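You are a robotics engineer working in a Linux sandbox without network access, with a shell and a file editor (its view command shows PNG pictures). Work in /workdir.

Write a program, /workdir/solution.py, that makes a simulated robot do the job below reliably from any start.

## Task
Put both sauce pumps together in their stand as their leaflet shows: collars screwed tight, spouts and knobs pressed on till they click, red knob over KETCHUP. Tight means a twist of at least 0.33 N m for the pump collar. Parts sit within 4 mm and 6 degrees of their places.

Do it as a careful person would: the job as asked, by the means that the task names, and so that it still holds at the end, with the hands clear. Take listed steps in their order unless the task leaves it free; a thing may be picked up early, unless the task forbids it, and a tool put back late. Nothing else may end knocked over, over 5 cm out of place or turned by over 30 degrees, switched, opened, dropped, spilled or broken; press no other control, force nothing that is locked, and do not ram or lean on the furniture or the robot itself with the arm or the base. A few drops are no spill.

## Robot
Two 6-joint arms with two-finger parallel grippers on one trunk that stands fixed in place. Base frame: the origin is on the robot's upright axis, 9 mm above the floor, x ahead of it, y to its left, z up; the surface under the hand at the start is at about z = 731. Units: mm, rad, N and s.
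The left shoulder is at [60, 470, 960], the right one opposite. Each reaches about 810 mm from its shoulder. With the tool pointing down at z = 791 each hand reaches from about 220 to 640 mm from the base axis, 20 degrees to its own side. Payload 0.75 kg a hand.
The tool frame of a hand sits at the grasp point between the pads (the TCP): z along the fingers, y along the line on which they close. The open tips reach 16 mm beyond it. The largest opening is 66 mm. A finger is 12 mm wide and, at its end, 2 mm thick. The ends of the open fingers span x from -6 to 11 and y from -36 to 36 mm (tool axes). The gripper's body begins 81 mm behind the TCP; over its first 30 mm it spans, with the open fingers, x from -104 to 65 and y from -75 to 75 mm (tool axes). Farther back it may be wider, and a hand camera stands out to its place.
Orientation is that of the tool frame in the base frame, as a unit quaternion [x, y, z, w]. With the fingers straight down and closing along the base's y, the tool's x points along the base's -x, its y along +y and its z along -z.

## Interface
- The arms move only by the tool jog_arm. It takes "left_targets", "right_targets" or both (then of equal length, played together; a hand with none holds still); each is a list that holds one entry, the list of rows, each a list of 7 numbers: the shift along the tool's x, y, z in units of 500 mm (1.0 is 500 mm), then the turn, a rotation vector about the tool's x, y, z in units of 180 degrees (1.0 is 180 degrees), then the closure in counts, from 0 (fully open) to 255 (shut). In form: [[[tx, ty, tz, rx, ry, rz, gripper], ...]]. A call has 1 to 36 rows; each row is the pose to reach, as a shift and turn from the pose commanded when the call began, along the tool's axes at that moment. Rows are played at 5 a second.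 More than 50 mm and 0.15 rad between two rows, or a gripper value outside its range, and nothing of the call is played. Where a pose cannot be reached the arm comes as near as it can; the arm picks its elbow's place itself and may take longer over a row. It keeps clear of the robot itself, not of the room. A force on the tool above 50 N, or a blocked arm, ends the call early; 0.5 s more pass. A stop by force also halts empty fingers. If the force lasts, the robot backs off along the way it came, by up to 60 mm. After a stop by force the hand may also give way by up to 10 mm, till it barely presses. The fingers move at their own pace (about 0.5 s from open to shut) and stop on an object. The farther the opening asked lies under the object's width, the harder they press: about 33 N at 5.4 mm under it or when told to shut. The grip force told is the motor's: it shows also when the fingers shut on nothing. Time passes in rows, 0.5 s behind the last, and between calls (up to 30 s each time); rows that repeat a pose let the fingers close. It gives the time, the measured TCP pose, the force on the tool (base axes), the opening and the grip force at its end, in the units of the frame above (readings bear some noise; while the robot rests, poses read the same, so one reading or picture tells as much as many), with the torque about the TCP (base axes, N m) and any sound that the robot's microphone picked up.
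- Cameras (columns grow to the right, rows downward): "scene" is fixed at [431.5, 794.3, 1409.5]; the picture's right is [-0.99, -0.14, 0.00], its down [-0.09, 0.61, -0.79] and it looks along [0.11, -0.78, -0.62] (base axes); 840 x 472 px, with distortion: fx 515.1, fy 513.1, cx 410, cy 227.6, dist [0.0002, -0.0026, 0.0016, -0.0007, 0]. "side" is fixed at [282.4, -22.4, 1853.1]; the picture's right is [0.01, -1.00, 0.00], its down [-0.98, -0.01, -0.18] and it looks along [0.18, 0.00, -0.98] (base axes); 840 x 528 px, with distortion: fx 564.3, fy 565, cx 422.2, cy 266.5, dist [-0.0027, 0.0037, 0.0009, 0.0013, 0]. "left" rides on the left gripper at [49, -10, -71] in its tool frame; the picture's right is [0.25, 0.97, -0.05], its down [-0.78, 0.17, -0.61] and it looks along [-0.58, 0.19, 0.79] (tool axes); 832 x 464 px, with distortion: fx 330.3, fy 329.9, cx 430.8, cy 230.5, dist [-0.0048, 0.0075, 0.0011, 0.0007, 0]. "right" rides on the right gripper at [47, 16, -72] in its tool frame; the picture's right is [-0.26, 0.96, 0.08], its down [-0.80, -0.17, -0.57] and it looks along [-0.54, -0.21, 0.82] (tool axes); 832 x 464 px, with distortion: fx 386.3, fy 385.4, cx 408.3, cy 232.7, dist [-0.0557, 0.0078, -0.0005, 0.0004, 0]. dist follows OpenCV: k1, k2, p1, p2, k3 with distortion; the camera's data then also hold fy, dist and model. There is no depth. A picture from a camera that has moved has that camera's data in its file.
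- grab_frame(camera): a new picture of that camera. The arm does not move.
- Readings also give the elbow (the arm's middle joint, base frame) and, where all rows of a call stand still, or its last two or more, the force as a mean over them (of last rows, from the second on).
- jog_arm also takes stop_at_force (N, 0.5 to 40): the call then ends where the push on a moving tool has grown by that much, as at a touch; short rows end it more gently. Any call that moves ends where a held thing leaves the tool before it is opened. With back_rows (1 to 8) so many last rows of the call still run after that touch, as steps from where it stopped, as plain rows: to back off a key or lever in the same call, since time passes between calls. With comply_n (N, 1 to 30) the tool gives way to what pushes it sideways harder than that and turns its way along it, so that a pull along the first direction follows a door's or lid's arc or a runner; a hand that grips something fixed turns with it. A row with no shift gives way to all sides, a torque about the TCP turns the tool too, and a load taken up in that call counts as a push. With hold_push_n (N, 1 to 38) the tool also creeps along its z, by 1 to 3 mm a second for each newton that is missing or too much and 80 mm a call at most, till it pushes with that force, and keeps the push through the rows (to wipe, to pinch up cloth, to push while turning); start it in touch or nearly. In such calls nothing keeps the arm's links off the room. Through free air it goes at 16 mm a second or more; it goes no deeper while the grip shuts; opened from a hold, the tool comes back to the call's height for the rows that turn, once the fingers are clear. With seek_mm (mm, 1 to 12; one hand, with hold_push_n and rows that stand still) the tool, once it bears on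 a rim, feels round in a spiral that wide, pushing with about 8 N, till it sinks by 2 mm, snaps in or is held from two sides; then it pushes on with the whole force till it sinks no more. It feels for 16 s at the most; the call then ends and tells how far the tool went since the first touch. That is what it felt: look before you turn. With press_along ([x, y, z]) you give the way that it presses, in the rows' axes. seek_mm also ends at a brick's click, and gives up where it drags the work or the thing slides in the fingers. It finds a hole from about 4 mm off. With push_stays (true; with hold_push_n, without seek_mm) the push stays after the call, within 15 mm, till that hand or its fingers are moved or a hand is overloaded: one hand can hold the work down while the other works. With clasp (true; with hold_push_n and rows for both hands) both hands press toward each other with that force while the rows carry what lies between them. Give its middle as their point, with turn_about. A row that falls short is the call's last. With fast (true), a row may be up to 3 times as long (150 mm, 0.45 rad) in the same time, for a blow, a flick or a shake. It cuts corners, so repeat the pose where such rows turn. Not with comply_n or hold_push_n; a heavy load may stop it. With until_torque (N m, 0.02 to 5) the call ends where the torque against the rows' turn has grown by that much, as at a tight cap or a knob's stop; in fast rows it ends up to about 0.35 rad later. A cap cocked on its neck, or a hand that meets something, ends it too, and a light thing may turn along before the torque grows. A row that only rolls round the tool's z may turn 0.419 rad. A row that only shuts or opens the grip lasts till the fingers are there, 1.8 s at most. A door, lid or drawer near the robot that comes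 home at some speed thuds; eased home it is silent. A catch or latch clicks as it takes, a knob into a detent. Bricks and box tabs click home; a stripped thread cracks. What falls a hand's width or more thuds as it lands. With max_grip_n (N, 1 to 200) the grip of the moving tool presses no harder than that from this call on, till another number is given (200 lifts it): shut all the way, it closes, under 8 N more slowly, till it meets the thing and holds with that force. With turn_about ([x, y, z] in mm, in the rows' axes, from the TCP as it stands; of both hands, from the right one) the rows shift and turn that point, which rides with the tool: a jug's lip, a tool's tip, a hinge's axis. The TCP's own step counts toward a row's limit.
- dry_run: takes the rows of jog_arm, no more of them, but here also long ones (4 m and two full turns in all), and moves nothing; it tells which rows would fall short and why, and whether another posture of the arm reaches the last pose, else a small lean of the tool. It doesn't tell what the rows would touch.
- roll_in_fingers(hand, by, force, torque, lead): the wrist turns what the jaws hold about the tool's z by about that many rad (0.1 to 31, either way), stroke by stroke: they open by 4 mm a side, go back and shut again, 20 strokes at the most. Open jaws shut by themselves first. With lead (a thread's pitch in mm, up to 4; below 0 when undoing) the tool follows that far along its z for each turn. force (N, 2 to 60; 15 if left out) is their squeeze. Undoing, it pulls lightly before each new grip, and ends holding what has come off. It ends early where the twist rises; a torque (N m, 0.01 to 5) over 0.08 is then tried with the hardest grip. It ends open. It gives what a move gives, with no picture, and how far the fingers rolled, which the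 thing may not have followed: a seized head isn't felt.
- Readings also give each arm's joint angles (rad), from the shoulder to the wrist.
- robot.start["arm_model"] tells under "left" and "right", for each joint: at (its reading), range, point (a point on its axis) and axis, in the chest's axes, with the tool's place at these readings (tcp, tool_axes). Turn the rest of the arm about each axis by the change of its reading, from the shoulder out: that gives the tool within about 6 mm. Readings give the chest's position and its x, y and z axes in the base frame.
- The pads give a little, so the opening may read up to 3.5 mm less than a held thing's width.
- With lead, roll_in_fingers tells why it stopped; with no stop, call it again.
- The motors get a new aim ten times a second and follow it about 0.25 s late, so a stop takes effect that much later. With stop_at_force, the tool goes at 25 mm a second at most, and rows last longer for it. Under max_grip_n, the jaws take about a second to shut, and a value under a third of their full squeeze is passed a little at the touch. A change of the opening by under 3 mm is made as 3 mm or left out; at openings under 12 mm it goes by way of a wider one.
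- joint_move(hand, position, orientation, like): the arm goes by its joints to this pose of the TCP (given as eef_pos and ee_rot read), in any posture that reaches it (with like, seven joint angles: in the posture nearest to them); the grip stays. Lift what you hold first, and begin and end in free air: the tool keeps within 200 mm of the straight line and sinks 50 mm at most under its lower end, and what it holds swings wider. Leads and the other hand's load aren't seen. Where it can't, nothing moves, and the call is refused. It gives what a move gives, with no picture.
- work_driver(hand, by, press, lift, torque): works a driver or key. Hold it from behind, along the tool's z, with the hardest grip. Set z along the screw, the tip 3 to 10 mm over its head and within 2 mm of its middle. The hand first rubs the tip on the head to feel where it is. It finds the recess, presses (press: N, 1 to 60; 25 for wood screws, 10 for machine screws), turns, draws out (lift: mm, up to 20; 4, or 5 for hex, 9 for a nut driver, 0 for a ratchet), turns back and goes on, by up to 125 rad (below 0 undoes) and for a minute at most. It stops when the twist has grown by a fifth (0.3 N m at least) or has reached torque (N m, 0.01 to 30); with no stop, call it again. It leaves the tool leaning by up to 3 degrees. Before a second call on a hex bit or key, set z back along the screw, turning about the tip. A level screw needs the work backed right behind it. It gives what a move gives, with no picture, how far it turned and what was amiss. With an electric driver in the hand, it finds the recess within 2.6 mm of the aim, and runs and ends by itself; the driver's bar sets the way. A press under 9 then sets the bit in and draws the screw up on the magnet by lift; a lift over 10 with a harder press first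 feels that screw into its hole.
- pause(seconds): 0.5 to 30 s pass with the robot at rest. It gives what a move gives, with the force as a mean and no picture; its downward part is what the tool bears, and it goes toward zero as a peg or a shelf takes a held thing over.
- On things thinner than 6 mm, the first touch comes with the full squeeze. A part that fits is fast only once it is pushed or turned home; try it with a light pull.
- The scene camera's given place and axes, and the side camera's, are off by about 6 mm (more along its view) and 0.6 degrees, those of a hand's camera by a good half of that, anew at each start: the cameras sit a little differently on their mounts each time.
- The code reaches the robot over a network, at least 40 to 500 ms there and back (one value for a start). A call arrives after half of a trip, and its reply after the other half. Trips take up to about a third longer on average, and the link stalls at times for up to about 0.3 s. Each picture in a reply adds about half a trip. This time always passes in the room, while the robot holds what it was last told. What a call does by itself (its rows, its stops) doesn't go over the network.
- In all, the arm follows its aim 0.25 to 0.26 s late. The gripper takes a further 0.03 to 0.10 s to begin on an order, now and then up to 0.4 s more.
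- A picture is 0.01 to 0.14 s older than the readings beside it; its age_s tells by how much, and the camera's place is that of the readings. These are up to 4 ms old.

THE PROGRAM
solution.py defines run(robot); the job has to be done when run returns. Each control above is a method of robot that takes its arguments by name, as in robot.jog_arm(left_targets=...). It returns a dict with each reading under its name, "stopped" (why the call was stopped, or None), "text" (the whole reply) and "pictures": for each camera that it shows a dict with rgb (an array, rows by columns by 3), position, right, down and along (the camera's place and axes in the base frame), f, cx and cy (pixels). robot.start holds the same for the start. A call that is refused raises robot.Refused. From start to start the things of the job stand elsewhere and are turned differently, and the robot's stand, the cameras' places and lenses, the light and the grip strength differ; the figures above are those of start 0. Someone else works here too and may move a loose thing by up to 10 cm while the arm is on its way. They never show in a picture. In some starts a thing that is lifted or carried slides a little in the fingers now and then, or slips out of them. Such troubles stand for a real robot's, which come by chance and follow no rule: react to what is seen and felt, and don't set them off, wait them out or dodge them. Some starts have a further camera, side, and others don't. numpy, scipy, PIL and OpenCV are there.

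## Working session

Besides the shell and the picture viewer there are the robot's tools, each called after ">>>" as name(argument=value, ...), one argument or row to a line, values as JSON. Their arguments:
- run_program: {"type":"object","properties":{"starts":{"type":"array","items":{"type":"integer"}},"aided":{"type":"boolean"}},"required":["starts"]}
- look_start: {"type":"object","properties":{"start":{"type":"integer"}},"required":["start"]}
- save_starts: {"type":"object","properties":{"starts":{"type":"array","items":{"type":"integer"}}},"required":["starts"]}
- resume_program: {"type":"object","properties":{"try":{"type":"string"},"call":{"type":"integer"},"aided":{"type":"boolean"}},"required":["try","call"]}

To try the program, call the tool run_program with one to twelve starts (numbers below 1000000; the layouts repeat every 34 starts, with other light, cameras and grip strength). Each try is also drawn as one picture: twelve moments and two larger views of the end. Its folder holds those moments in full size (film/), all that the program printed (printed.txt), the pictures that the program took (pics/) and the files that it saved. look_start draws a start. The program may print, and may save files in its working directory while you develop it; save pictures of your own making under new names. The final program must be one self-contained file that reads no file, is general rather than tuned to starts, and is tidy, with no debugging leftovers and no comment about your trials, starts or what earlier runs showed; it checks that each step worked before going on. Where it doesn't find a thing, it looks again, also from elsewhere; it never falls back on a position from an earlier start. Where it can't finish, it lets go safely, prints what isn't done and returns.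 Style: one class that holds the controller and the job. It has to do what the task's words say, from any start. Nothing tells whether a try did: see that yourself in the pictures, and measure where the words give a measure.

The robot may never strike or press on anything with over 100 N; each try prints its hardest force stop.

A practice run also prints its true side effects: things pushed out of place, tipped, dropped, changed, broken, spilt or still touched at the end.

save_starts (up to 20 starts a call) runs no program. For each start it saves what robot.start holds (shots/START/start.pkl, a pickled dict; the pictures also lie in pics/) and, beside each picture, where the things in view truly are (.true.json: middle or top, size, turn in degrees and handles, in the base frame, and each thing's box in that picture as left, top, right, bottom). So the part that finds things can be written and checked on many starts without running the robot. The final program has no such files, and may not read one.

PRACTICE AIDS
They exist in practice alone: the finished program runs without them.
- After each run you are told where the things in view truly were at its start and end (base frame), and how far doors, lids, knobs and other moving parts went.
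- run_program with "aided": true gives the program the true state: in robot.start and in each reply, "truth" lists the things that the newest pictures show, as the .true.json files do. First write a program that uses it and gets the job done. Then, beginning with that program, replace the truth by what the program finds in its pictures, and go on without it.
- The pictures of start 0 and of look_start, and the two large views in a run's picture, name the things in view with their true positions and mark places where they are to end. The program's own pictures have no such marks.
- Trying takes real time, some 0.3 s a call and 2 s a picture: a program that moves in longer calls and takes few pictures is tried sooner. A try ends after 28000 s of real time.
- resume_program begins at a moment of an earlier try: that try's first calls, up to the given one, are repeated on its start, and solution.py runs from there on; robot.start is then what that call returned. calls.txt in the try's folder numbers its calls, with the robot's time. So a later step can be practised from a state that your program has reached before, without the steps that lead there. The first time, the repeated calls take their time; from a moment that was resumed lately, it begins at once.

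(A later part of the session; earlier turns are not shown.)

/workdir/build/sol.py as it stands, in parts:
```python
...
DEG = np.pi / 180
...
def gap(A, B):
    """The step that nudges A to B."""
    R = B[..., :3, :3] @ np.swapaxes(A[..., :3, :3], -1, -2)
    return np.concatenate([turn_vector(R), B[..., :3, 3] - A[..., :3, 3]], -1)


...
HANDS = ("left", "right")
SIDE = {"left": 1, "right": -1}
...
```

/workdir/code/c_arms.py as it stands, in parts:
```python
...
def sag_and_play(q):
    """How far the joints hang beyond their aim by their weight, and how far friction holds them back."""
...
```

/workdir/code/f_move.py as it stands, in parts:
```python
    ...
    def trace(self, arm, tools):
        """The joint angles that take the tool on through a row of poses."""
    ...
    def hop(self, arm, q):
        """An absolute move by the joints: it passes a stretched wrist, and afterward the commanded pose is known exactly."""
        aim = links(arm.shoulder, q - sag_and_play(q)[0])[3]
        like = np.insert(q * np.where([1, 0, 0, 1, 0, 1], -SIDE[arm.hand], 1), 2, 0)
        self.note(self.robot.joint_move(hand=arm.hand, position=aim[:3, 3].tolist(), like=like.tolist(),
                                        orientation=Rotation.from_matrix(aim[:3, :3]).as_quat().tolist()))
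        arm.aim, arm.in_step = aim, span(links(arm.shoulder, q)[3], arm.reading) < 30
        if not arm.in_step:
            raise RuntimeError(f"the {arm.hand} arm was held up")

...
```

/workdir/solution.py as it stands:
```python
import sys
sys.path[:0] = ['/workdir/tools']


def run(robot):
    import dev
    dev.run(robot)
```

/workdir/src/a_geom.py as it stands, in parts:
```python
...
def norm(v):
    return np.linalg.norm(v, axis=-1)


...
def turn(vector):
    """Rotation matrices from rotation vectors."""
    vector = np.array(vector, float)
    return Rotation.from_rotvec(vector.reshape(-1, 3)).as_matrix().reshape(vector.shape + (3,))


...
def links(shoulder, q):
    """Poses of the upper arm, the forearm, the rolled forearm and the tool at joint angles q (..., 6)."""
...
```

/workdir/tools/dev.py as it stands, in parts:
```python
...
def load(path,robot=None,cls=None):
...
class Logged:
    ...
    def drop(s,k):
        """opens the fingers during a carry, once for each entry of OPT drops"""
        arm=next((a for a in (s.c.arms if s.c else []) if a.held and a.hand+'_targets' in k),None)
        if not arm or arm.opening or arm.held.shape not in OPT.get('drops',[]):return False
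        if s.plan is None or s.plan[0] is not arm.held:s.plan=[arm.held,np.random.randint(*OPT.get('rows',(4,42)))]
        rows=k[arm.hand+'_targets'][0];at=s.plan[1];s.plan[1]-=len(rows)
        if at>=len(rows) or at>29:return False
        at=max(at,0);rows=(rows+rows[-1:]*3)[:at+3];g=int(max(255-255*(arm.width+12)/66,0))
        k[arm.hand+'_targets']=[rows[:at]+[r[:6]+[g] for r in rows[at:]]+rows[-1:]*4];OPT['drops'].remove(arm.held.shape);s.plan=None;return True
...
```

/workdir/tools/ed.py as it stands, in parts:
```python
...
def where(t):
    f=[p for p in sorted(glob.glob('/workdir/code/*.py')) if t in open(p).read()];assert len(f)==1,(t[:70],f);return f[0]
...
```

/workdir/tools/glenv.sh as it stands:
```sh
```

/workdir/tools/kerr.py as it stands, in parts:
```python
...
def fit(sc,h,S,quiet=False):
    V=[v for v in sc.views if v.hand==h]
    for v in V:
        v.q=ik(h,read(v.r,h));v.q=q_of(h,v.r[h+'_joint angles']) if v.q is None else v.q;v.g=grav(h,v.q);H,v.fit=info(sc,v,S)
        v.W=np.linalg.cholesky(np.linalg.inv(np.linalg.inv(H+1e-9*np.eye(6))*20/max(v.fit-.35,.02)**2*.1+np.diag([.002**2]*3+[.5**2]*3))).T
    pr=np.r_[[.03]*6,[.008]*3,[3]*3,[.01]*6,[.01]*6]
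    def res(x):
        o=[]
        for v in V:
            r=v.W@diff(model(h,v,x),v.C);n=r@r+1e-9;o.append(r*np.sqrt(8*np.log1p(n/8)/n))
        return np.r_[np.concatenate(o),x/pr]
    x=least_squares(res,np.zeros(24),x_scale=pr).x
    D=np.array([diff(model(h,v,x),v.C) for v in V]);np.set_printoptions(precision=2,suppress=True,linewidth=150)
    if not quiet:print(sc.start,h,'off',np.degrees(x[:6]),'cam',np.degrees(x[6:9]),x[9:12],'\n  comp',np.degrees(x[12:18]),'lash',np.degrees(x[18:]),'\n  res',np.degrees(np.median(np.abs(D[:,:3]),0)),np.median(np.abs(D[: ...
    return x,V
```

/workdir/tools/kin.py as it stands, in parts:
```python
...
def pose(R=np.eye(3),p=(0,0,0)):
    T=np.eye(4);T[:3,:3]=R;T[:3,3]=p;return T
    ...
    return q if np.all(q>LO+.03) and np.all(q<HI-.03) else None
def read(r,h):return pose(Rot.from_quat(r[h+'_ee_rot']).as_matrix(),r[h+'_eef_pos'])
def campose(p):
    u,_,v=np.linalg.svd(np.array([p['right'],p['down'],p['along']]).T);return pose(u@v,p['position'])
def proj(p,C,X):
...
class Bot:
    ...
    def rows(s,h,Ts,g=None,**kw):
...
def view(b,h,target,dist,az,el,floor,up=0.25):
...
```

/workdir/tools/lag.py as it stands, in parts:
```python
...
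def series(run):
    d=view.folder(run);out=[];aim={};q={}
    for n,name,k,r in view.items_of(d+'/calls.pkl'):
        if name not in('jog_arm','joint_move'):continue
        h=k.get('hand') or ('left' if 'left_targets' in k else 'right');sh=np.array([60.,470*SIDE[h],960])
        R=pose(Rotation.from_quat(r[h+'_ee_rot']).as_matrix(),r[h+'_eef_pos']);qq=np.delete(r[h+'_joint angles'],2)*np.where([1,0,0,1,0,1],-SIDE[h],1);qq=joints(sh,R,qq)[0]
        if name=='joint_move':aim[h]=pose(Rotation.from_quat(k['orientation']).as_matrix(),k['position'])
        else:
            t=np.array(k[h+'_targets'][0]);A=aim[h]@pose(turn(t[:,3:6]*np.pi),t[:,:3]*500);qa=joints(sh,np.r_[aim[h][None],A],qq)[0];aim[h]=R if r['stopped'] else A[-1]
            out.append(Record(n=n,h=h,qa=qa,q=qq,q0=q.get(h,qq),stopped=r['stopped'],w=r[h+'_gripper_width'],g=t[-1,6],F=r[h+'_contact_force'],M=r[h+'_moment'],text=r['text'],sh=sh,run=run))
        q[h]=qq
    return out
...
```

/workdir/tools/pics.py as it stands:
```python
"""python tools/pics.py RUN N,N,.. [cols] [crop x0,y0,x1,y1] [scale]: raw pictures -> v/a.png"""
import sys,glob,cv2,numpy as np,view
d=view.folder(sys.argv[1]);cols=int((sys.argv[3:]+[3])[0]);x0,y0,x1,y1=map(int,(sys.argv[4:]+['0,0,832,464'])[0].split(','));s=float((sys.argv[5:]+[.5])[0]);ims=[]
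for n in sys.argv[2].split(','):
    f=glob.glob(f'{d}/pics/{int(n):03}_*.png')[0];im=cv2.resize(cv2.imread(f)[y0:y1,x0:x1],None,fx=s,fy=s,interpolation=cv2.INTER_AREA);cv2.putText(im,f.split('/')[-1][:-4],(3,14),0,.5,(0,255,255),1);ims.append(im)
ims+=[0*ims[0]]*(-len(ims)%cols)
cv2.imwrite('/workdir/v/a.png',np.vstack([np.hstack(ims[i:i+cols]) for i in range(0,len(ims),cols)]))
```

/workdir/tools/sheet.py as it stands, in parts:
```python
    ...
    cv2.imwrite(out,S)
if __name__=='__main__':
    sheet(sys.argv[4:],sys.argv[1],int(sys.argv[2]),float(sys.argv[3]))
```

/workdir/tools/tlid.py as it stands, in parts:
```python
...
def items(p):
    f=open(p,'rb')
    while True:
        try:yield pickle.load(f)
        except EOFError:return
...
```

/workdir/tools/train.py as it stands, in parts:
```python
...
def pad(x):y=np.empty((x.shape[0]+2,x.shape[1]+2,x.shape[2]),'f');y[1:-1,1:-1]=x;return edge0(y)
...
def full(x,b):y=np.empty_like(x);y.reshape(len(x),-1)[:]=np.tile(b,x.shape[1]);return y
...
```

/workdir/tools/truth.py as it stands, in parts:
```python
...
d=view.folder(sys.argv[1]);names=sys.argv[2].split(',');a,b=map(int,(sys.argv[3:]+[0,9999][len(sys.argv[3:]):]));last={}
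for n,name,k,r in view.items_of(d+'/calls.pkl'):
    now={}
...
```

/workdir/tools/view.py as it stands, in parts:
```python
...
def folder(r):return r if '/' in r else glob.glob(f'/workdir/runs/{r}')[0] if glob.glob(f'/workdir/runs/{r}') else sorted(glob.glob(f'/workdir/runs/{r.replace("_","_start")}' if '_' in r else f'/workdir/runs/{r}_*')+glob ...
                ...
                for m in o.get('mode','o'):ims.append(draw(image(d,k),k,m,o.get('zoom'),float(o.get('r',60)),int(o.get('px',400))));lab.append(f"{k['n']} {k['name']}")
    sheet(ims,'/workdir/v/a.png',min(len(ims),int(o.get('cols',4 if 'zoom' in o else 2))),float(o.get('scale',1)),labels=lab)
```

```bash
cd /workdir && . tools/env.sh && cat > tools/drift.py <<'E'
"""Reading minus tracked aim (sag taken out), in joint space, over a run; hops marked"""
from dev import *;import view
def series(d):
    f=open(d+'/calls.pkl','rb');aim={};out={h:[] for h in HANDS};hops={h:[] for h in HANDS}
    while True:
        try:n,name,k,r=pickle.load(f)
        except EOFError:break
        if name=='joint_move':aim[k['hand']]=pose(Rotation.from_quat(k['orientation']).as_matrix(),k['position']);hops[k['hand']].append(n)
        if name=='jog_arm':
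            h='left' if 'left_targets' in k else 'right';rows=np.array(k[h+'_targets'][0]);row=rows[-1]
            aim[h]=aim[h]@pose(turn(row[3:6]*np.pi),row[:3]*500)
            if r['stopped']:continue
            T=pose(Rotation.from_quat(r[h+'_ee_rot']).as_matrix(),r[h+'_eef_pos']);sh=np.array([60.,470*SIDE[h],960])
            q=np.delete(r[h+'_joint angles'],2)*np.where([1,0,0,1,0,1],-SIDE[h],1)
            out[h].append((n,aim[h],T,q))
    res={}
    for h,v in out.items():
        n,A,T,q=map(np.array,zip(*v));sh=np.array([60.,470*SIDE[h],960])
        res[h]=(n,(gap(A,T)-gap(links(sh,q-sag_and_play(q)[0])[3],links(sh,q)[3]))/([DEG]*3+[1]*3),hops[h])
    return res
if __name__=='__main__':
    ims=[]
    for run in sys.argv[1:]:
        row=[]
        for h,(n,e,hops) in series(view.folder(run)).items():
            im=np.full((160,800,3),255,'u1');cv2.line(im,(0,80),(800,80),(0,0,0));cv2.putText(im,run+' '+h,(5,14),0,.5,(0,0,0))
            for x in hops:cv2.line(im,(int(x*.66),0),(int(x*.66),160),(200,200,200))
            for a,v in zip(n,e):
                for j,col in enumerate(((0,0,255),(0,160,0),(255,0,0))):cv2.circle(im,(int(a*.66),int(80-v[3+j]*5)),1,col,-1)
            row.append(np.pad(im,((1,1),(1,1),(0,0))))
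        ims.append(np.hstack(row))
    cv2.imwrite('/workdir/v/a.png',np.vstack(ims))
E
python tools/drift.py 040_259 040_266 040_282 040_331 042_343 042_372
```

```text
(no output)
```

View /workdir/v/a.png

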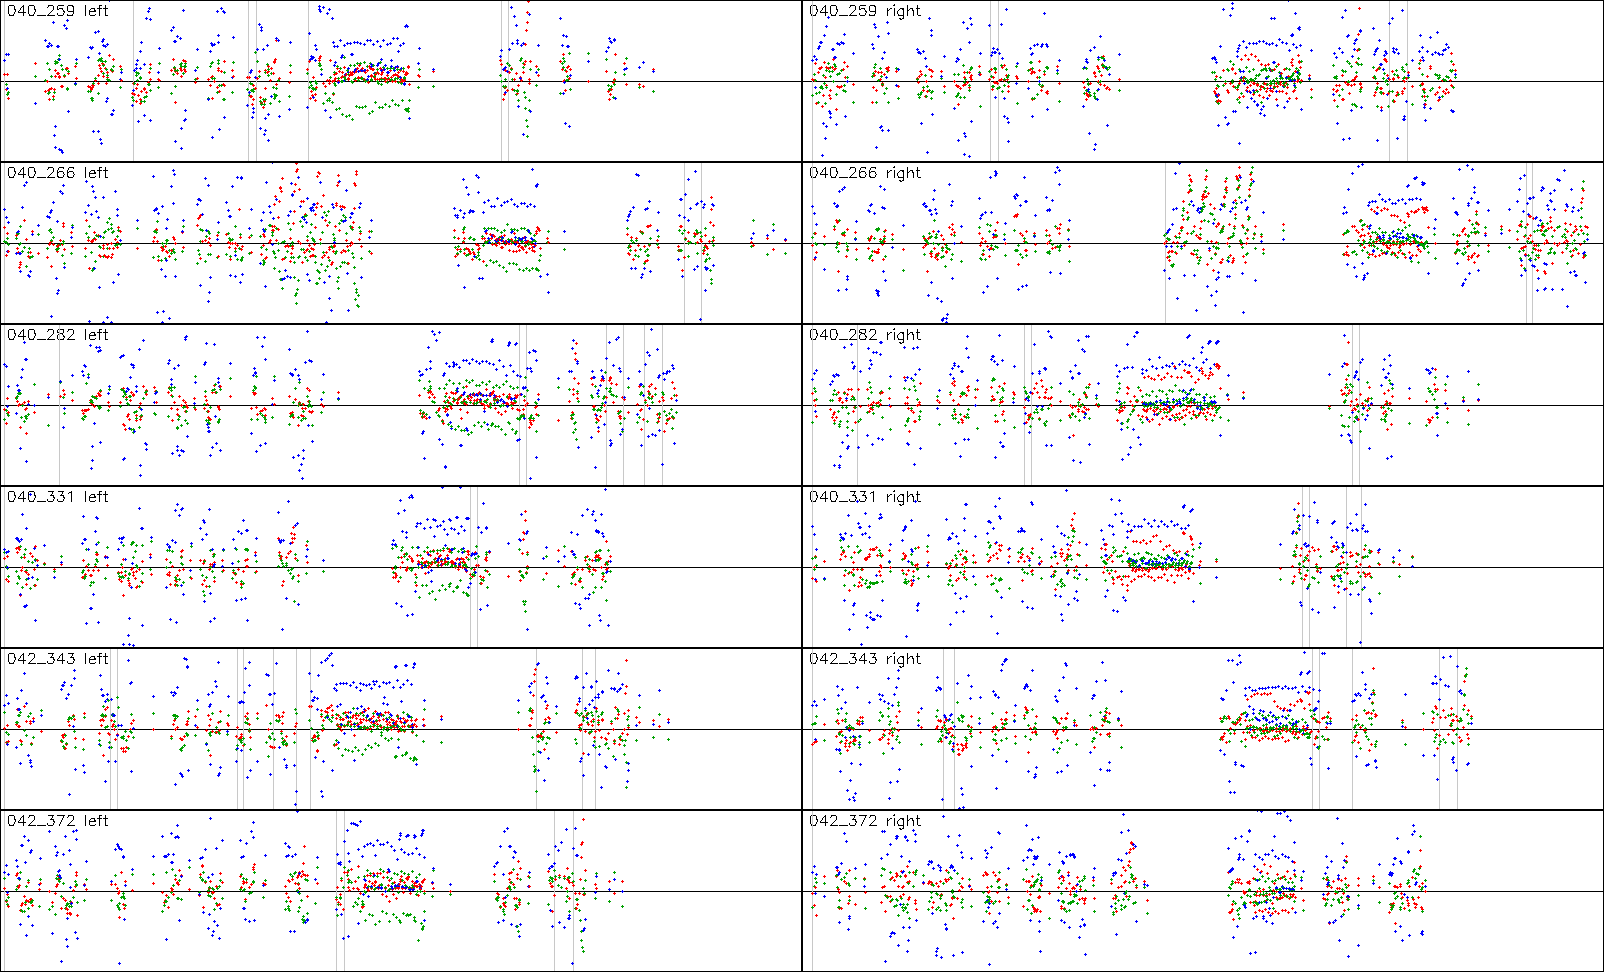

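```bash
cd /workdir && . tools/env.sh && python - <<'E'
import glob,re,numpy as np
for d in sorted(glob.glob('/workdir/runs/04[02]_*')):
    on=False;o=[]
    for l in open(d+'/trace.txt'):
        w=l.split()
        if len(w)<4:continue
        if w[2]=='push_home' and w[3].startswith('knob'):on=True;o.append('| '+w[0])
        if on and w[2]=='press':on=False
        if on and w[2] in('travel','glide'):
            v=np.array(re.findall(r'err \[([^\]]*)\]',l)[0].split(),float);o.append(f"{w[3][0].upper() if w[2]=='travel' else ''}{np.linalg.norm(v):.1f}")
        if on and w[2]=='look':o.append('o')
    print(d[-3:],*o)
E
tr_ 042_343 795 816 170 | grep -v "^[0-9]* ->" | head -40; grep -c joint_move runs/044_start411/calls.txt; grep joint_move runs/044_start411/calls.txt | tr '\n' ';'
```

```text
259 | 786 L7.6 o 2.2 o 1.3 0.6 | 830 R0.5 o 2.6 o 1.9 1.5 1.5 1.5
266 | 974 L2.0 o 1.1 o 0.9 | 1012 R2.0 o 4.2 o 2.5 0.6
282 | 814 L0.3 R2.2 o 2.2 o 1.1 | 860 R2.6 L0.6 o 0.5 o 0.4
285 | 679 R2.4 L0.8 o 0.7 o 0.9 | 723 L2.5 R2.1 o 2.0 o 0.8
286 | 710 R0.7 L0.7 o 0.5 o 2.9 3.0 3.1 3.2 | 768 R0.5 o 1.6 o 3.4 0.7
289 | 756 L1.5 o 1.3 o 1.1 | 800 L1.1 R4.1 o 1.6 o 1.4
294
295 | 721 L1.8 o 1.2 o 1.0 | 762 L1.2 R3.5 o 1.8 o 0.7
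296 | 707 R1.6 L0.9 o 0.9 o 1.4 1.0 | 752 L0.3 R1.1 o 1.9 o 0.5
298 | 785 L0.6 o 2.0 o 1.2 | 830 L0.8 R6.2 o 2.6 o 1.3
302 | 677 L0.6 R1.1 o 1.1 o 1.3 | 717 L1.5 o 2.1 o 1.8 1.1
331 | 739 L2.7 R0.9 o 1.2 o 1.1 | 783 R3.1 L0.8 o 2.1 o 0.9
294 | 908 R1.4 L1.3 o 1.0 o 3.5 1.4 | 962 R1.2 o 1.3 o 2.1 1.1
340 | 713 L2.0 o 1.5 o 0.8 | 757 R0.6 o 0.4 o 1.3 1.4 0.5
343 | 798 R0.5 L1.8 o 1.2 o 1.1 | 856 R0.7 o 2.3 o 1.0
344 | 749 R1.3 L1.4 o 1.2 o 1.6 1.0 | 805 R0.4 o 2.1 o 0.6
347 | 836 L1.0 o 1.0 o 1.1 | 879 R3.7 o 0.8 o 0.1
349 | 726 R2.1 o 2.5 o 1.5 | 768 R1.3 o 1.4 o 2.1 1.3
351 | 796 R1.5 L3.5 o 1.5 o 0.7 | 843 R2.0 o 2.2 o 0.7
352 | 742 R1.6 o 2.3 o 1.0 | 785 L1.1 o 1.2 o 0.7
358 | 724 R0.9 L1.9 o 2.1 o 1.8 1.5 1.3 0.5 | 778 L2.4 R1.4 o 1.0 o 1.0
360 | 719 R1.3 o 1.1 o 0.8 | 774 R1.5 o 3.0 o 2.5 0.9
372 | 775 L1.2 o 1.4 o 1.6 0.5 | 815 R0.7 o 3.5 2.6 o 1.1
373 | 702 R1.5 L1.4 o 0.9 o 1.9 1.4 1.1 | 746 L0.4 R0.9 o 1.7 o 0.2
795 open_to R 56.09 -> 55.7
795 rise 1 [7. 6.2 5.5]
796 glide R [620.2 15.7 952.5] t60 a32 err [0.9 -0.2 0.7] [-0.2 -0.3 -0.1] F [11.7 11.5 -1.5] Mz 0.01 w 55.7
796 check_seat knob#39 R left
798 look R L stand 0.83 kno39:0.97
798 pose_in knob [0.2 -0.9 0. 0.3 -0.1 0.6] 0.9672131147540983
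798 real 64.8
798 push_home knob#39
798 approach L knob#39 [639.7 35.6 933.8] t48 a-44 [[0 0]]
798 park right
799 travel R [357.6 -439.8 1093. ] t22 a6 err [0.4 0.3 0.1] 
800 travel L [627.5 49.8 975.9] t48 a-44 err [0.8 1.2 1. ] 
801 look L stand 0.79 kno39:1.00
802 glide L [635.7 40.2 948.4] t48 a-44 err [-0.2 1. -0.6] [-0.1 0. 0.1] F [-10.2 7.5 -0.3] Mz -0.01 w 0.0
803 look L stand 0.89 kno39:1.00
804 glide L [639.8 35.6 933.9] t48 a-44 err [0.8 0.6 0.4] [-0. -0.1 -0.2] F [-11.5 8. -0.7] Mz -0.01 w 0.0
804 open_to L 0.00 -> 0.0
804 press L [640.6 36.2 925.6] t48 a-44 43
805 glide L [640.6 36.2 931.3] t48 a-44 err [1.1 -0.5 2.4] [-0.1 -0.2 0.1] F [4.2 -2.9 7.4] Mz 0.03 w 0.0
806 glide L [640.6 36.2 930.7] t48 a-44 err [-0.2 0.2 2.8] [0.2 0.1 0.1] F [5.6 -2.3 5.6] Mz -0.07 w 0.0
807 glide L [640.6 36.2 930.5] t48 a-44 err [-0.4 -0.8 2.1] [-0.3 0.2 0. ] F [-4.8 4.7 15.1] Mz 0.04 w 0.0
808 glide L [640.6 36.2 929.6] t48 a-44 err [0. -1. 2.7] [-0.4 0. 0.1] F [1.4 -0.9 19.5] Mz 0.02 w 0.0
809 glide L [640.6 36.2 929.3] t48 a-44 err [-0.7 -0.5 2.9] [-0.1 0.4 -0.1] F [2.3 -0.1 21.9] Mz -0.01 w 0.0
810 glide L [640.6 36.2 929.2] t48 a-44 err [-1.9 1.3 2.3] [0.5 0.5 -0.1] F [-0.5 0.9 20. ] Mz 0.03 w 0.0
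811 !! None heard: snap
811 glide L [640.6 36.2 928.5] t48 a-44 err [-2.4 0.2 2.3] [0.1 0.8 -0.2] F [0.6 -0.6 30.7] Mz 0.01 w 0.0
812 hop L [638.5 35.8 932.5] t48 a-45 err [0.3 6.5 -1.8] 
813 withdraw left
814 open_to L 4.00 -> 4.0
814 rise 1 [7. 6.2 5.5]
815 glide L [628.9 48.1 970.9] t48 a-44 err [-1. -1.6 -1.1] [0.1 0.1 -0. ] F [11.9 -8.9 0. ] Mz -0.02 w 4.0
815 check_seat knob#39 left
816 look L stand 0.88 kno39:1.00
816 pose_in knob [-0.8 -1.5 -0. 0.1 0.1 -1.1] 1.0
816 real 66.4
816 put_in knob -1
816 choose knob#-1 -> knob#40 
816 pose_in knob [-0.1 -0.4 -0. -105. 325.3 -154.3] None
816 plan knob#40 arr(1, 4, 4) 4 -> {cost=5.93 arm=left grip=36 spot=[355.4 7. 736. ] t180 a-84}
816 pick L knob#40 36
17
5 7.2 s joint_move;14 23.4 s joint_move;31 85.6 s joint_move;37 98.6 s joint_move;132 291.2 s joint_move;245 559.9 s joint_move;284 643.2 s joint_move;295 671.2 s joint_move;330 734.1 s joint_move;462 969.6 s joint_move;527 1096.7 s joint_move;563 1157.1 s joint_move;627 1262.2 s joint_move;814 1628.0 s joint_move;825 1650.3 s joint_move;964 1932.4 s joint_move;975 1952.6 s joint_move;
```

```bash
cd /workdir && . tools/env.sh && python - <<'E'
import glob,pickle,re,collections
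shown=0;cnt=collections.Counter()
for d in sorted(glob.glob('/workdir/runs/0[234]*/calls.pkl')):
    f=open(d,'rb')
    while True:
        try:n,name,k,r=pickle.load(f)
        except Exception:break
        t=r['text']
        if 'reach' in t or 'short' in t or 'commanded' in t or (name=='joint_move' and r['stopped']):
            for l in t.split('\n'):
                if re.search('reach|short|commanded',l):
                    key=name+re.sub(r'left|right','',re.sub(r'-?[\d.]+','#',l))[:60]+re.sub(r'-?[\d.]+','#',l)[-50:];cnt[key]+=1
                    if cnt[key]<3:print(d[14:26],n,name,l[:420])
print(sum(cnt.values()))
f=open('/workdir/runs/042_start343/calls.pkl','rb')
while True:
    n,name,k,r=pickle.load(f)
    if n in(811,812):print(n,name,[l[:300] for l in r['text'].split('\n') if not re.match('right|chest|truth',l)][:14])
    if n==812:break
E
sed -n '790,834p' runs/044_start411/calls.txt | sed 's/ s jog_arm//' | tr '\n' ';'
```

```text
021_start69/ 31 jog_arm stopped in row 25 (left hand): the held thing left the tool; the commanded pose is now the measured one
021_start86/ 29 jog_arm stopped in row 5 (left hand): the held thing left the tool; the commanded pose is now the measured one
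024_start137 802 jog_arm stopped in row 5 (left hand): the arm was blocked; the commanded pose is now the measured one
028_start182 41 jog_arm stopped in row 13 (left hand): the arm was blocked; the commanded pose is now the measured one
028_start182 624 jog_arm stopped in row 6 (right hand): the force on the tool passed its limit at 50 N (the readings are from after the stop); the commanded pose is now the measured one
030_start223 728 jog_arm stopped in row 3 (left hand): the force on the tool passed its limit at 50 N (the readings are from after the stop); the commanded pose is now the measured one
037_start249 522 jog_arm right hand out of reach, approached as far as the arm can: row 1 (row 1: the arm is stretched; short by 0.0 mm and 0.052 rad)
037_start249 555 jog_arm right hand out of reach, approached as far as the arm can: row 1 (row 1: the arm is stretched; short by 0.0 mm and 0.052 rad)
037_start249 630 jog_arm right hand out of reach, approached as far as the arm can: row 1 (row 1: the arm can't take that pose from this posture; short by 0.0 mm and 0.052 rad)
34
811 jog_arm ['time: 1431.9', 'left_eef_pos: [637.9, 29.0, 934.2]', 'left_ee_rot: [0.316, 0.852, -0.167, 0.381]', 'left_contact_force: [0.6, -0.6, 30.7]', 'left_moment: [-0.02, 0.1, 0.01]', 'left_gripper_width: 0.0', 'left_grasp_force: 25.3', 'left_joint angles: [0.621, 0.944, 0.0, 0.702, 0.183, 0.651, -0.185]', 'left_elbow: [286.0, 308.1, 1087.8]', "left joints allow a turn about the tool's z of: [2.793, -3.142]", 'heard: snap']
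812 joint_move ['time: 1432.9', 'left_eef_pos: [638.1, 28.3, 935.9]', 'left_ee_rot: [0.315, 0.852, -0.167, 0.384]', 'left_contact_force: [-0.5, 0.7, 1.3]', 'left_moment: [-0.04, -0.03, 0.01]', 'left_gripper_width: 0.0', 'left_grasp_force: 24.7', 'left_joint angles: [0.621, 0.941, 0.0, 0.707, 0.183, 0.644, -0.185]', 'left_elbow: [286.2, 308.0, 1088.9]']
790 1584.8;791 1586.7;792 1588.1;793 1589.6;794 1591.1;795 1593.7;796 1594.9;797 1597.0;798 1600.3;799 1600.7 s grab_frame;800 1604.3;801 1605.6;802 1607.1;803 1608.5;804 1610.0;805 1611.4;806 1613.0;807 1614.5;808 1615.9;809 1617.3;810 1619.4;811 1621.6;812 1621.9 s grab_frame;813 1626.5;814 1628.0 s joint_move;815 1630.5;816 1630.8 s grab_frame;817 1633.6;818 1634.0 s grab_frame;819 1636.6;820 1638.0;821 1640.2;822 1640.5 s grab_frame;823 1645.6;824 1648.8;825 1650.3 s joint_move;826 1652.6;827 1656.8;828 1657.2 s grab_frame;829 1657.7 s grab_frame;830 1661.0;831 1662.3;832 1663.8;833 1665.0;834 1665.4 s grab_frame;
```

```bash
cd /workdir && . tools/env.sh && tr_ 037_249 519 524 150; tr_ 037_249 628 632 150; python - <<'E'
from dev import *
rows=[]
for d in sorted(glob.glob('/workdir/runs/0[34]*/calls.pkl')):
    f=open(d,'rb')
    while True:
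        try:n,name,k,r=pickle.load(f)
        except Exception:break
        if name=='joint_move':
            h=k['hand'];A=pose(Rotation.from_quat(k['orientation']).as_matrix(),k['position']);T=pose(Rotation.from_quat(r[h+'_ee_rot']).as_matrix(),r[h+'_eef_pos']);sh=np.array([60.,470*SIDE[h],960])
            q=np.delete(r[h+'_joint angles'],2)*np.where([1,0,0,1,0,1],-SIDE[h],1)
            e=(gap(A,T)-gap(links(sh,q-sag_and_play(q)[0])[3],links(sh,q)[3]))/([DEG]*3+[1]*3)
            rows.append((norm(e[:3]),norm(e[3:]),d[14:26],n,h,e,np.round(q,2).tolist(),r['stopped']))
print(len(rows),np.percentile([r[0] for r in rows],[50,90,99]))
for r in sorted(rows,key=lambda r:-r[0])[:8]:print(*r[2:])
E
```

```text
519 open_to R 0.00 -> 45.6
520 sweep -76 20 0 0.21 [-5.5 -6.6 8.5] 45.6 [0.5 1.2 1.5 6.5]
521 look R stand 0.81 col36:0.81
521 collar 1.06 [-0.3 0.3 6.8] [0.8 1.4 0. ] 0.8064516129032258 0.8863636363636364 stand [0.7 -0.1] 0.2
522 xx screw RuntimeError('the R arm was L short of its aim')
522 recover
523 hop R [629. -46.9 890.7] t51 a-1 err [2.9 -9.9 -0.1] 
524 glide R [616. -46.6 913.4] t51 a-1 err [1.6 -1.3 0.7] [-0.5 -0.4 0. ] F [11.6 12.3 -1.3] Mz 0.1 w 55.8
524 real 22.6
524 screw collar#36
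524 widest_swing collar#36
524 -> {arm=right grip=[-2.8 0. 21.7] t45 a0 first=1.23 last=0.04}
524 park left
628 sweep -3 200 -1.7 0.28 [-1.2 -3.1 8. ] 44.5 [0.3 2.7 -1.1 -1.6]
629 sweep -3 200 -1.6 0.53 [1. -1.5 5.5] 44.1 [0.5 3.3 -1.2 -1.4]
629 withdraw right
630 xx open_to RuntimeError('the R arm was L short of its aim')
630 xx withdraw RuntimeError('the R arm was L short of its aim')
630 xx screw RuntimeError('the R arm was L short of its aim')
630 recover
631 hop R [633.1 -48.5 869. ] t50 a24 err [2.9 -10.9 -4.3] 
632 glide R [618.3 -54.7 906.6] t50 a24 err [1.1 -0.6 -1.6] [-0.5 0.1 0. ] F [9.3 7.8 -1.9] Mz 0.09 w 56.2
632 real 31.3
632 screw collar#36
632 widest_swing collar#36
632 -> {arm=right grip=[-2.8 0. 21.7] t45 a0 first=1.16 last=0.04}
483 [0.5 0.9 1.3]
030_start232 452 right [ -1.2   1.6  -0.1  -2.4  -2.3 -19.6] [0.68, 0.83, 0.95, -0.14, 0.69, 0.15] None
040_start331 846 right [ -1.2   0.9   0.4  -0.4  -0.4 -14.3] [0.74, 0.77, 1.13, -0.92, 0.21, 1.04] None
030_start232 773 right [ -0.7   1.3  -0.2  -1.4  -3.5 -10.4] [0.15, 0.43, 1.57, -0.73, 0.19, 0.06] None
042_start347 1007 right [ -1.    0.9   0.3   0.7  -0.6 -14.6] [0.69, 0.7, 1.15, -0.98, 0.14, 1.04] None
042_start294 1075 right [ -1.    0.8   0.1  -0.8  -2.  -14.6] [0.69, 0.65, 1.32, -1.03, 0.15, 1.17] None
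037_start297 971 right [-0.4  1.2 -0.1 -4.5  0.7 -9.8] [0.44, 0.51, 1.78, 0.87, 0.21, -0.35] None
030_start233 705 right [ -1.1   0.4   0.5  -0.4   0.3 -12.2] [0.88, 0.76, 1.09, -1.08, 0.18, 0.66] None
042_start351 900 left [  0.8   1.   -0.3  -0.2   1.2 -13.9] [-0.72, 0.66, 1.28, 0.92, 0.18, -1.04] None
```

```bash
cd /workdir && . tools/env.sh; ls runs/044_start402/pics | grep png | sort -n | awk -F_ '$1>400 && $1<680' | sed 's/.png//;s/_left/L/;s/_right/R/' | tr '\n' ' '; grep -h "out of reach" -r runs/0[01]*/printed.txt 2>/dev/null | cut -c1-250 | sort | uniq | head -5
```

```text
403L 404R 406R 408R 414R 418R 419L 424R 425L 427R 428L 434R 435L 437L 438_scene 439_side 442L 444L 446L 448L 457L 459L 463L 467L 472L 476L 478L 480_scene 481_side 483R 486L 488L 490L 497_scene 498_side 501L 503L 505L 507L 509L 511L 513L 515L 517L 519L 522L 524L 526L 528L 530L 534L 536L 539L 542L 544L 550L 553_scene 554_side 556L 558R 560L 562L 567L 569L 574L 576L 581L 586L 587R 589L 590R 595L 596R 598R 600R 604R 608R 609L 614R 615L 621R 622L 624L 626L 630L 634L 635R 637L 638R 640L 641R 645L 646R 648R 650R 659_scene 660_side 662R 666L 669R 671R 676R 679R CMD [690, 60, 1000] [ 0.20642213  0.93111005 -0.06508465  0.29357787] 0.7332134246826172 ['stopped', 'text', 'time', 'left_eef_pos', 'left_ee_rot', 'left_contact_force', 'left_moment', 'left_gripper_width', 'left_grasp_force', 'left_joint angles', 'l
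CMD [720, 180, 1000] [ 0.16561121  0.93922785 -0.05221701  0.2961374 ] 0.7223007678985596 ['stopped', 'text', 'time', 'left_eef_pos', 'left_ee_rot', 'left_contact_force', 'left_moment', 'left_gripper_width', 'left_grasp_force', 'left_joint angles', '
left hand out of reach, approached as far as the arm can: row 1 (row 1: the arm is stretched; short by 19.0 mm and 0.0 rad)
left hand out of reach, approached as far as the arm can: row 2 (row 2: the arm is stretched; short by 13.0 mm and 0.017 rad)
```

```bash
cd /workdir && . tools/env.sh && grep -h -B1 -A1 "^left hand out of reach" -r runs/0[01]*/printed.txt | cut -c1-120 | head; grep -l "out of reach" -r runs/0[01]*/printed.txt; python tools/pics.py 044_402 587,598,600,604,648,650,662,666,669,671,676,679 4 0,0,832,464 .5;  ls runs/044_start402/pics | grep png | sort -n | awk -F_ '$1>680 && $1<860' | sed 's/.png//;s/_left/L/;s/_right/R/' | tr '\n' ' '
```

```text
left_elbow: [336.8, 400.0, 1068.0]
left hand out of reach, approached as far as the arm can: row 1 (row 1: the arm is stretched; short by 19.0 mm and 0.0 r
right_eef_pos: [333.1, -114.8, 1011.5]
--
left_elbow: [333.8, 380.9, 1064.1]
left hand out of reach, approached as far as the arm can: row 2 (row 2: the arm is stretched; short by 13.0 mm and 0.017
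right_eef_pos: [333.1, -114.8, 1011.5]
runs/004_start0/printed.txt
683R 684L 686R 687L 694R 695L 697L 699L 703L 707L 708R 710L 711R 713L 714R 721L 722R 725L 726R 730R 732R 737R 744R 745L 748R 749L 751R 752L 762R 763L 766R 767L 769L 771L 775L 780L 781R 785L 786R 788L 789R 792L 793R 795L 796R 800L 801R 804L 810L 815L 820L 826L 831L 836L 841L 846L 851L 857L 
```

View /workdir/v/a.png

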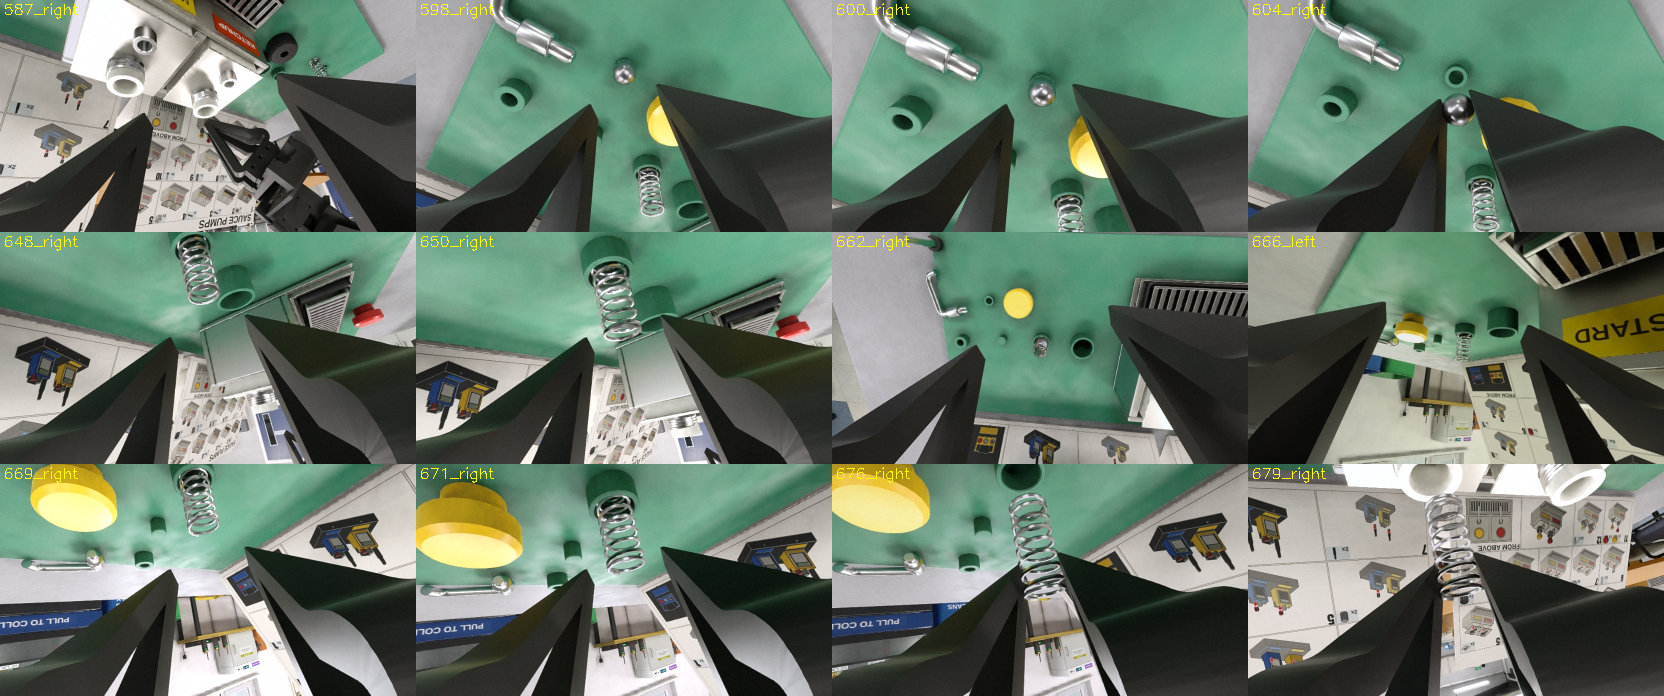

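```bash
cd /workdir && . tools/env.sh; cmp solution.py bak/final_044.py && echo same; diff -r code bak/code_044 && echo codesame; wc -l solution.py; ls
```

```text
same
codesame
6909 solution.py
bak
boot
build
code
code_bak1
data
dev.json
pics
runs
shots
solution.py
src
start0
tools
v
```

```bash
cd /workdir && . tools/env.sh; grep -n "    def " solution.py | awk '{$1=$1};1' | sed 's/(.*//' | tr '\n' ' ' | sed 's/def //g'
```

```text
183: ring 199: ring 345: relu 348: mix 352: convolve 557: corner 780: __init__ 811: scale 814: add_frame 823: add_part 830: blur 837: loosen 843: size 846: angles 849: base_of 854: pose_of 857: in_world 860: in_frame 863: hang 867: twists 879: belief 882: believe 891: in_sight 903: fit 948: take_in 987: pictures 991: look 1003: inspect 1005: score 1026: gauge 1037: ground 1041: unexplained 1063: scatter 1076: guesses 1078: score 1084: climb 1111: find 1140: lay 1159: redness 1172: note_pose 1175: listen 1180: note 1189: play 1212: drive 1230: reach 1233: trace 1242: glide 1248: close_in 1258: wiggle 1264: open_to 1268: room 1284: obstacles 1289: clearance 1293: load 1300: apart 1314: routes 1316: raised 1329: travel 1366: cruise 1376: hop 1386: park 1389: make_room 1393: watch 1422: grips_of 1425: crowding 1436: strain 1447: holds 1462: spots 1476: room 1494: plan 1502: costs 1528: find_stand 1544: look_from 1550: look_round 1555: survey 1570: seek 1572: by_distance 1575: fit_near 1601: surround 1608: approach 1631: pick 1644: grips_well 1647: check_grip 1651: check_held 1657: withdraw 1666: get_clear 1675: carry 1690: set_down 1708: recover 1726: berth 1730: over 1744: stir 1751: onlookers 1756: lower_in 1763: goal 1766: tool_at 1769: miss 1772: has_entered 1777: coax 1782: enter 1800: sink 1822: insert 1839: point_ahead 1855: set_upright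 1869: seat 1873: pose_in 1887: check_seat 1906: keep_track 1918: press 1920: height 1931: push_home 1957: widest_swing 1973: screw 1983: tool_at 1986: height 1989: shut 1995: sweep 2006: wrench 2016: put_lid_back 2063: choose 2068: distance 2071: merit 2087: neighbour 2094: in_the_way 2097: hindrance 2107: nudge 2129: push_along 2137: edge_in 2153: shove 2164: take 2188: fetch 2202: loose 2205: free_ball 2238: advance 2261: leave 2269: persist 2285: steps 2289: put_in 2294: run 
```

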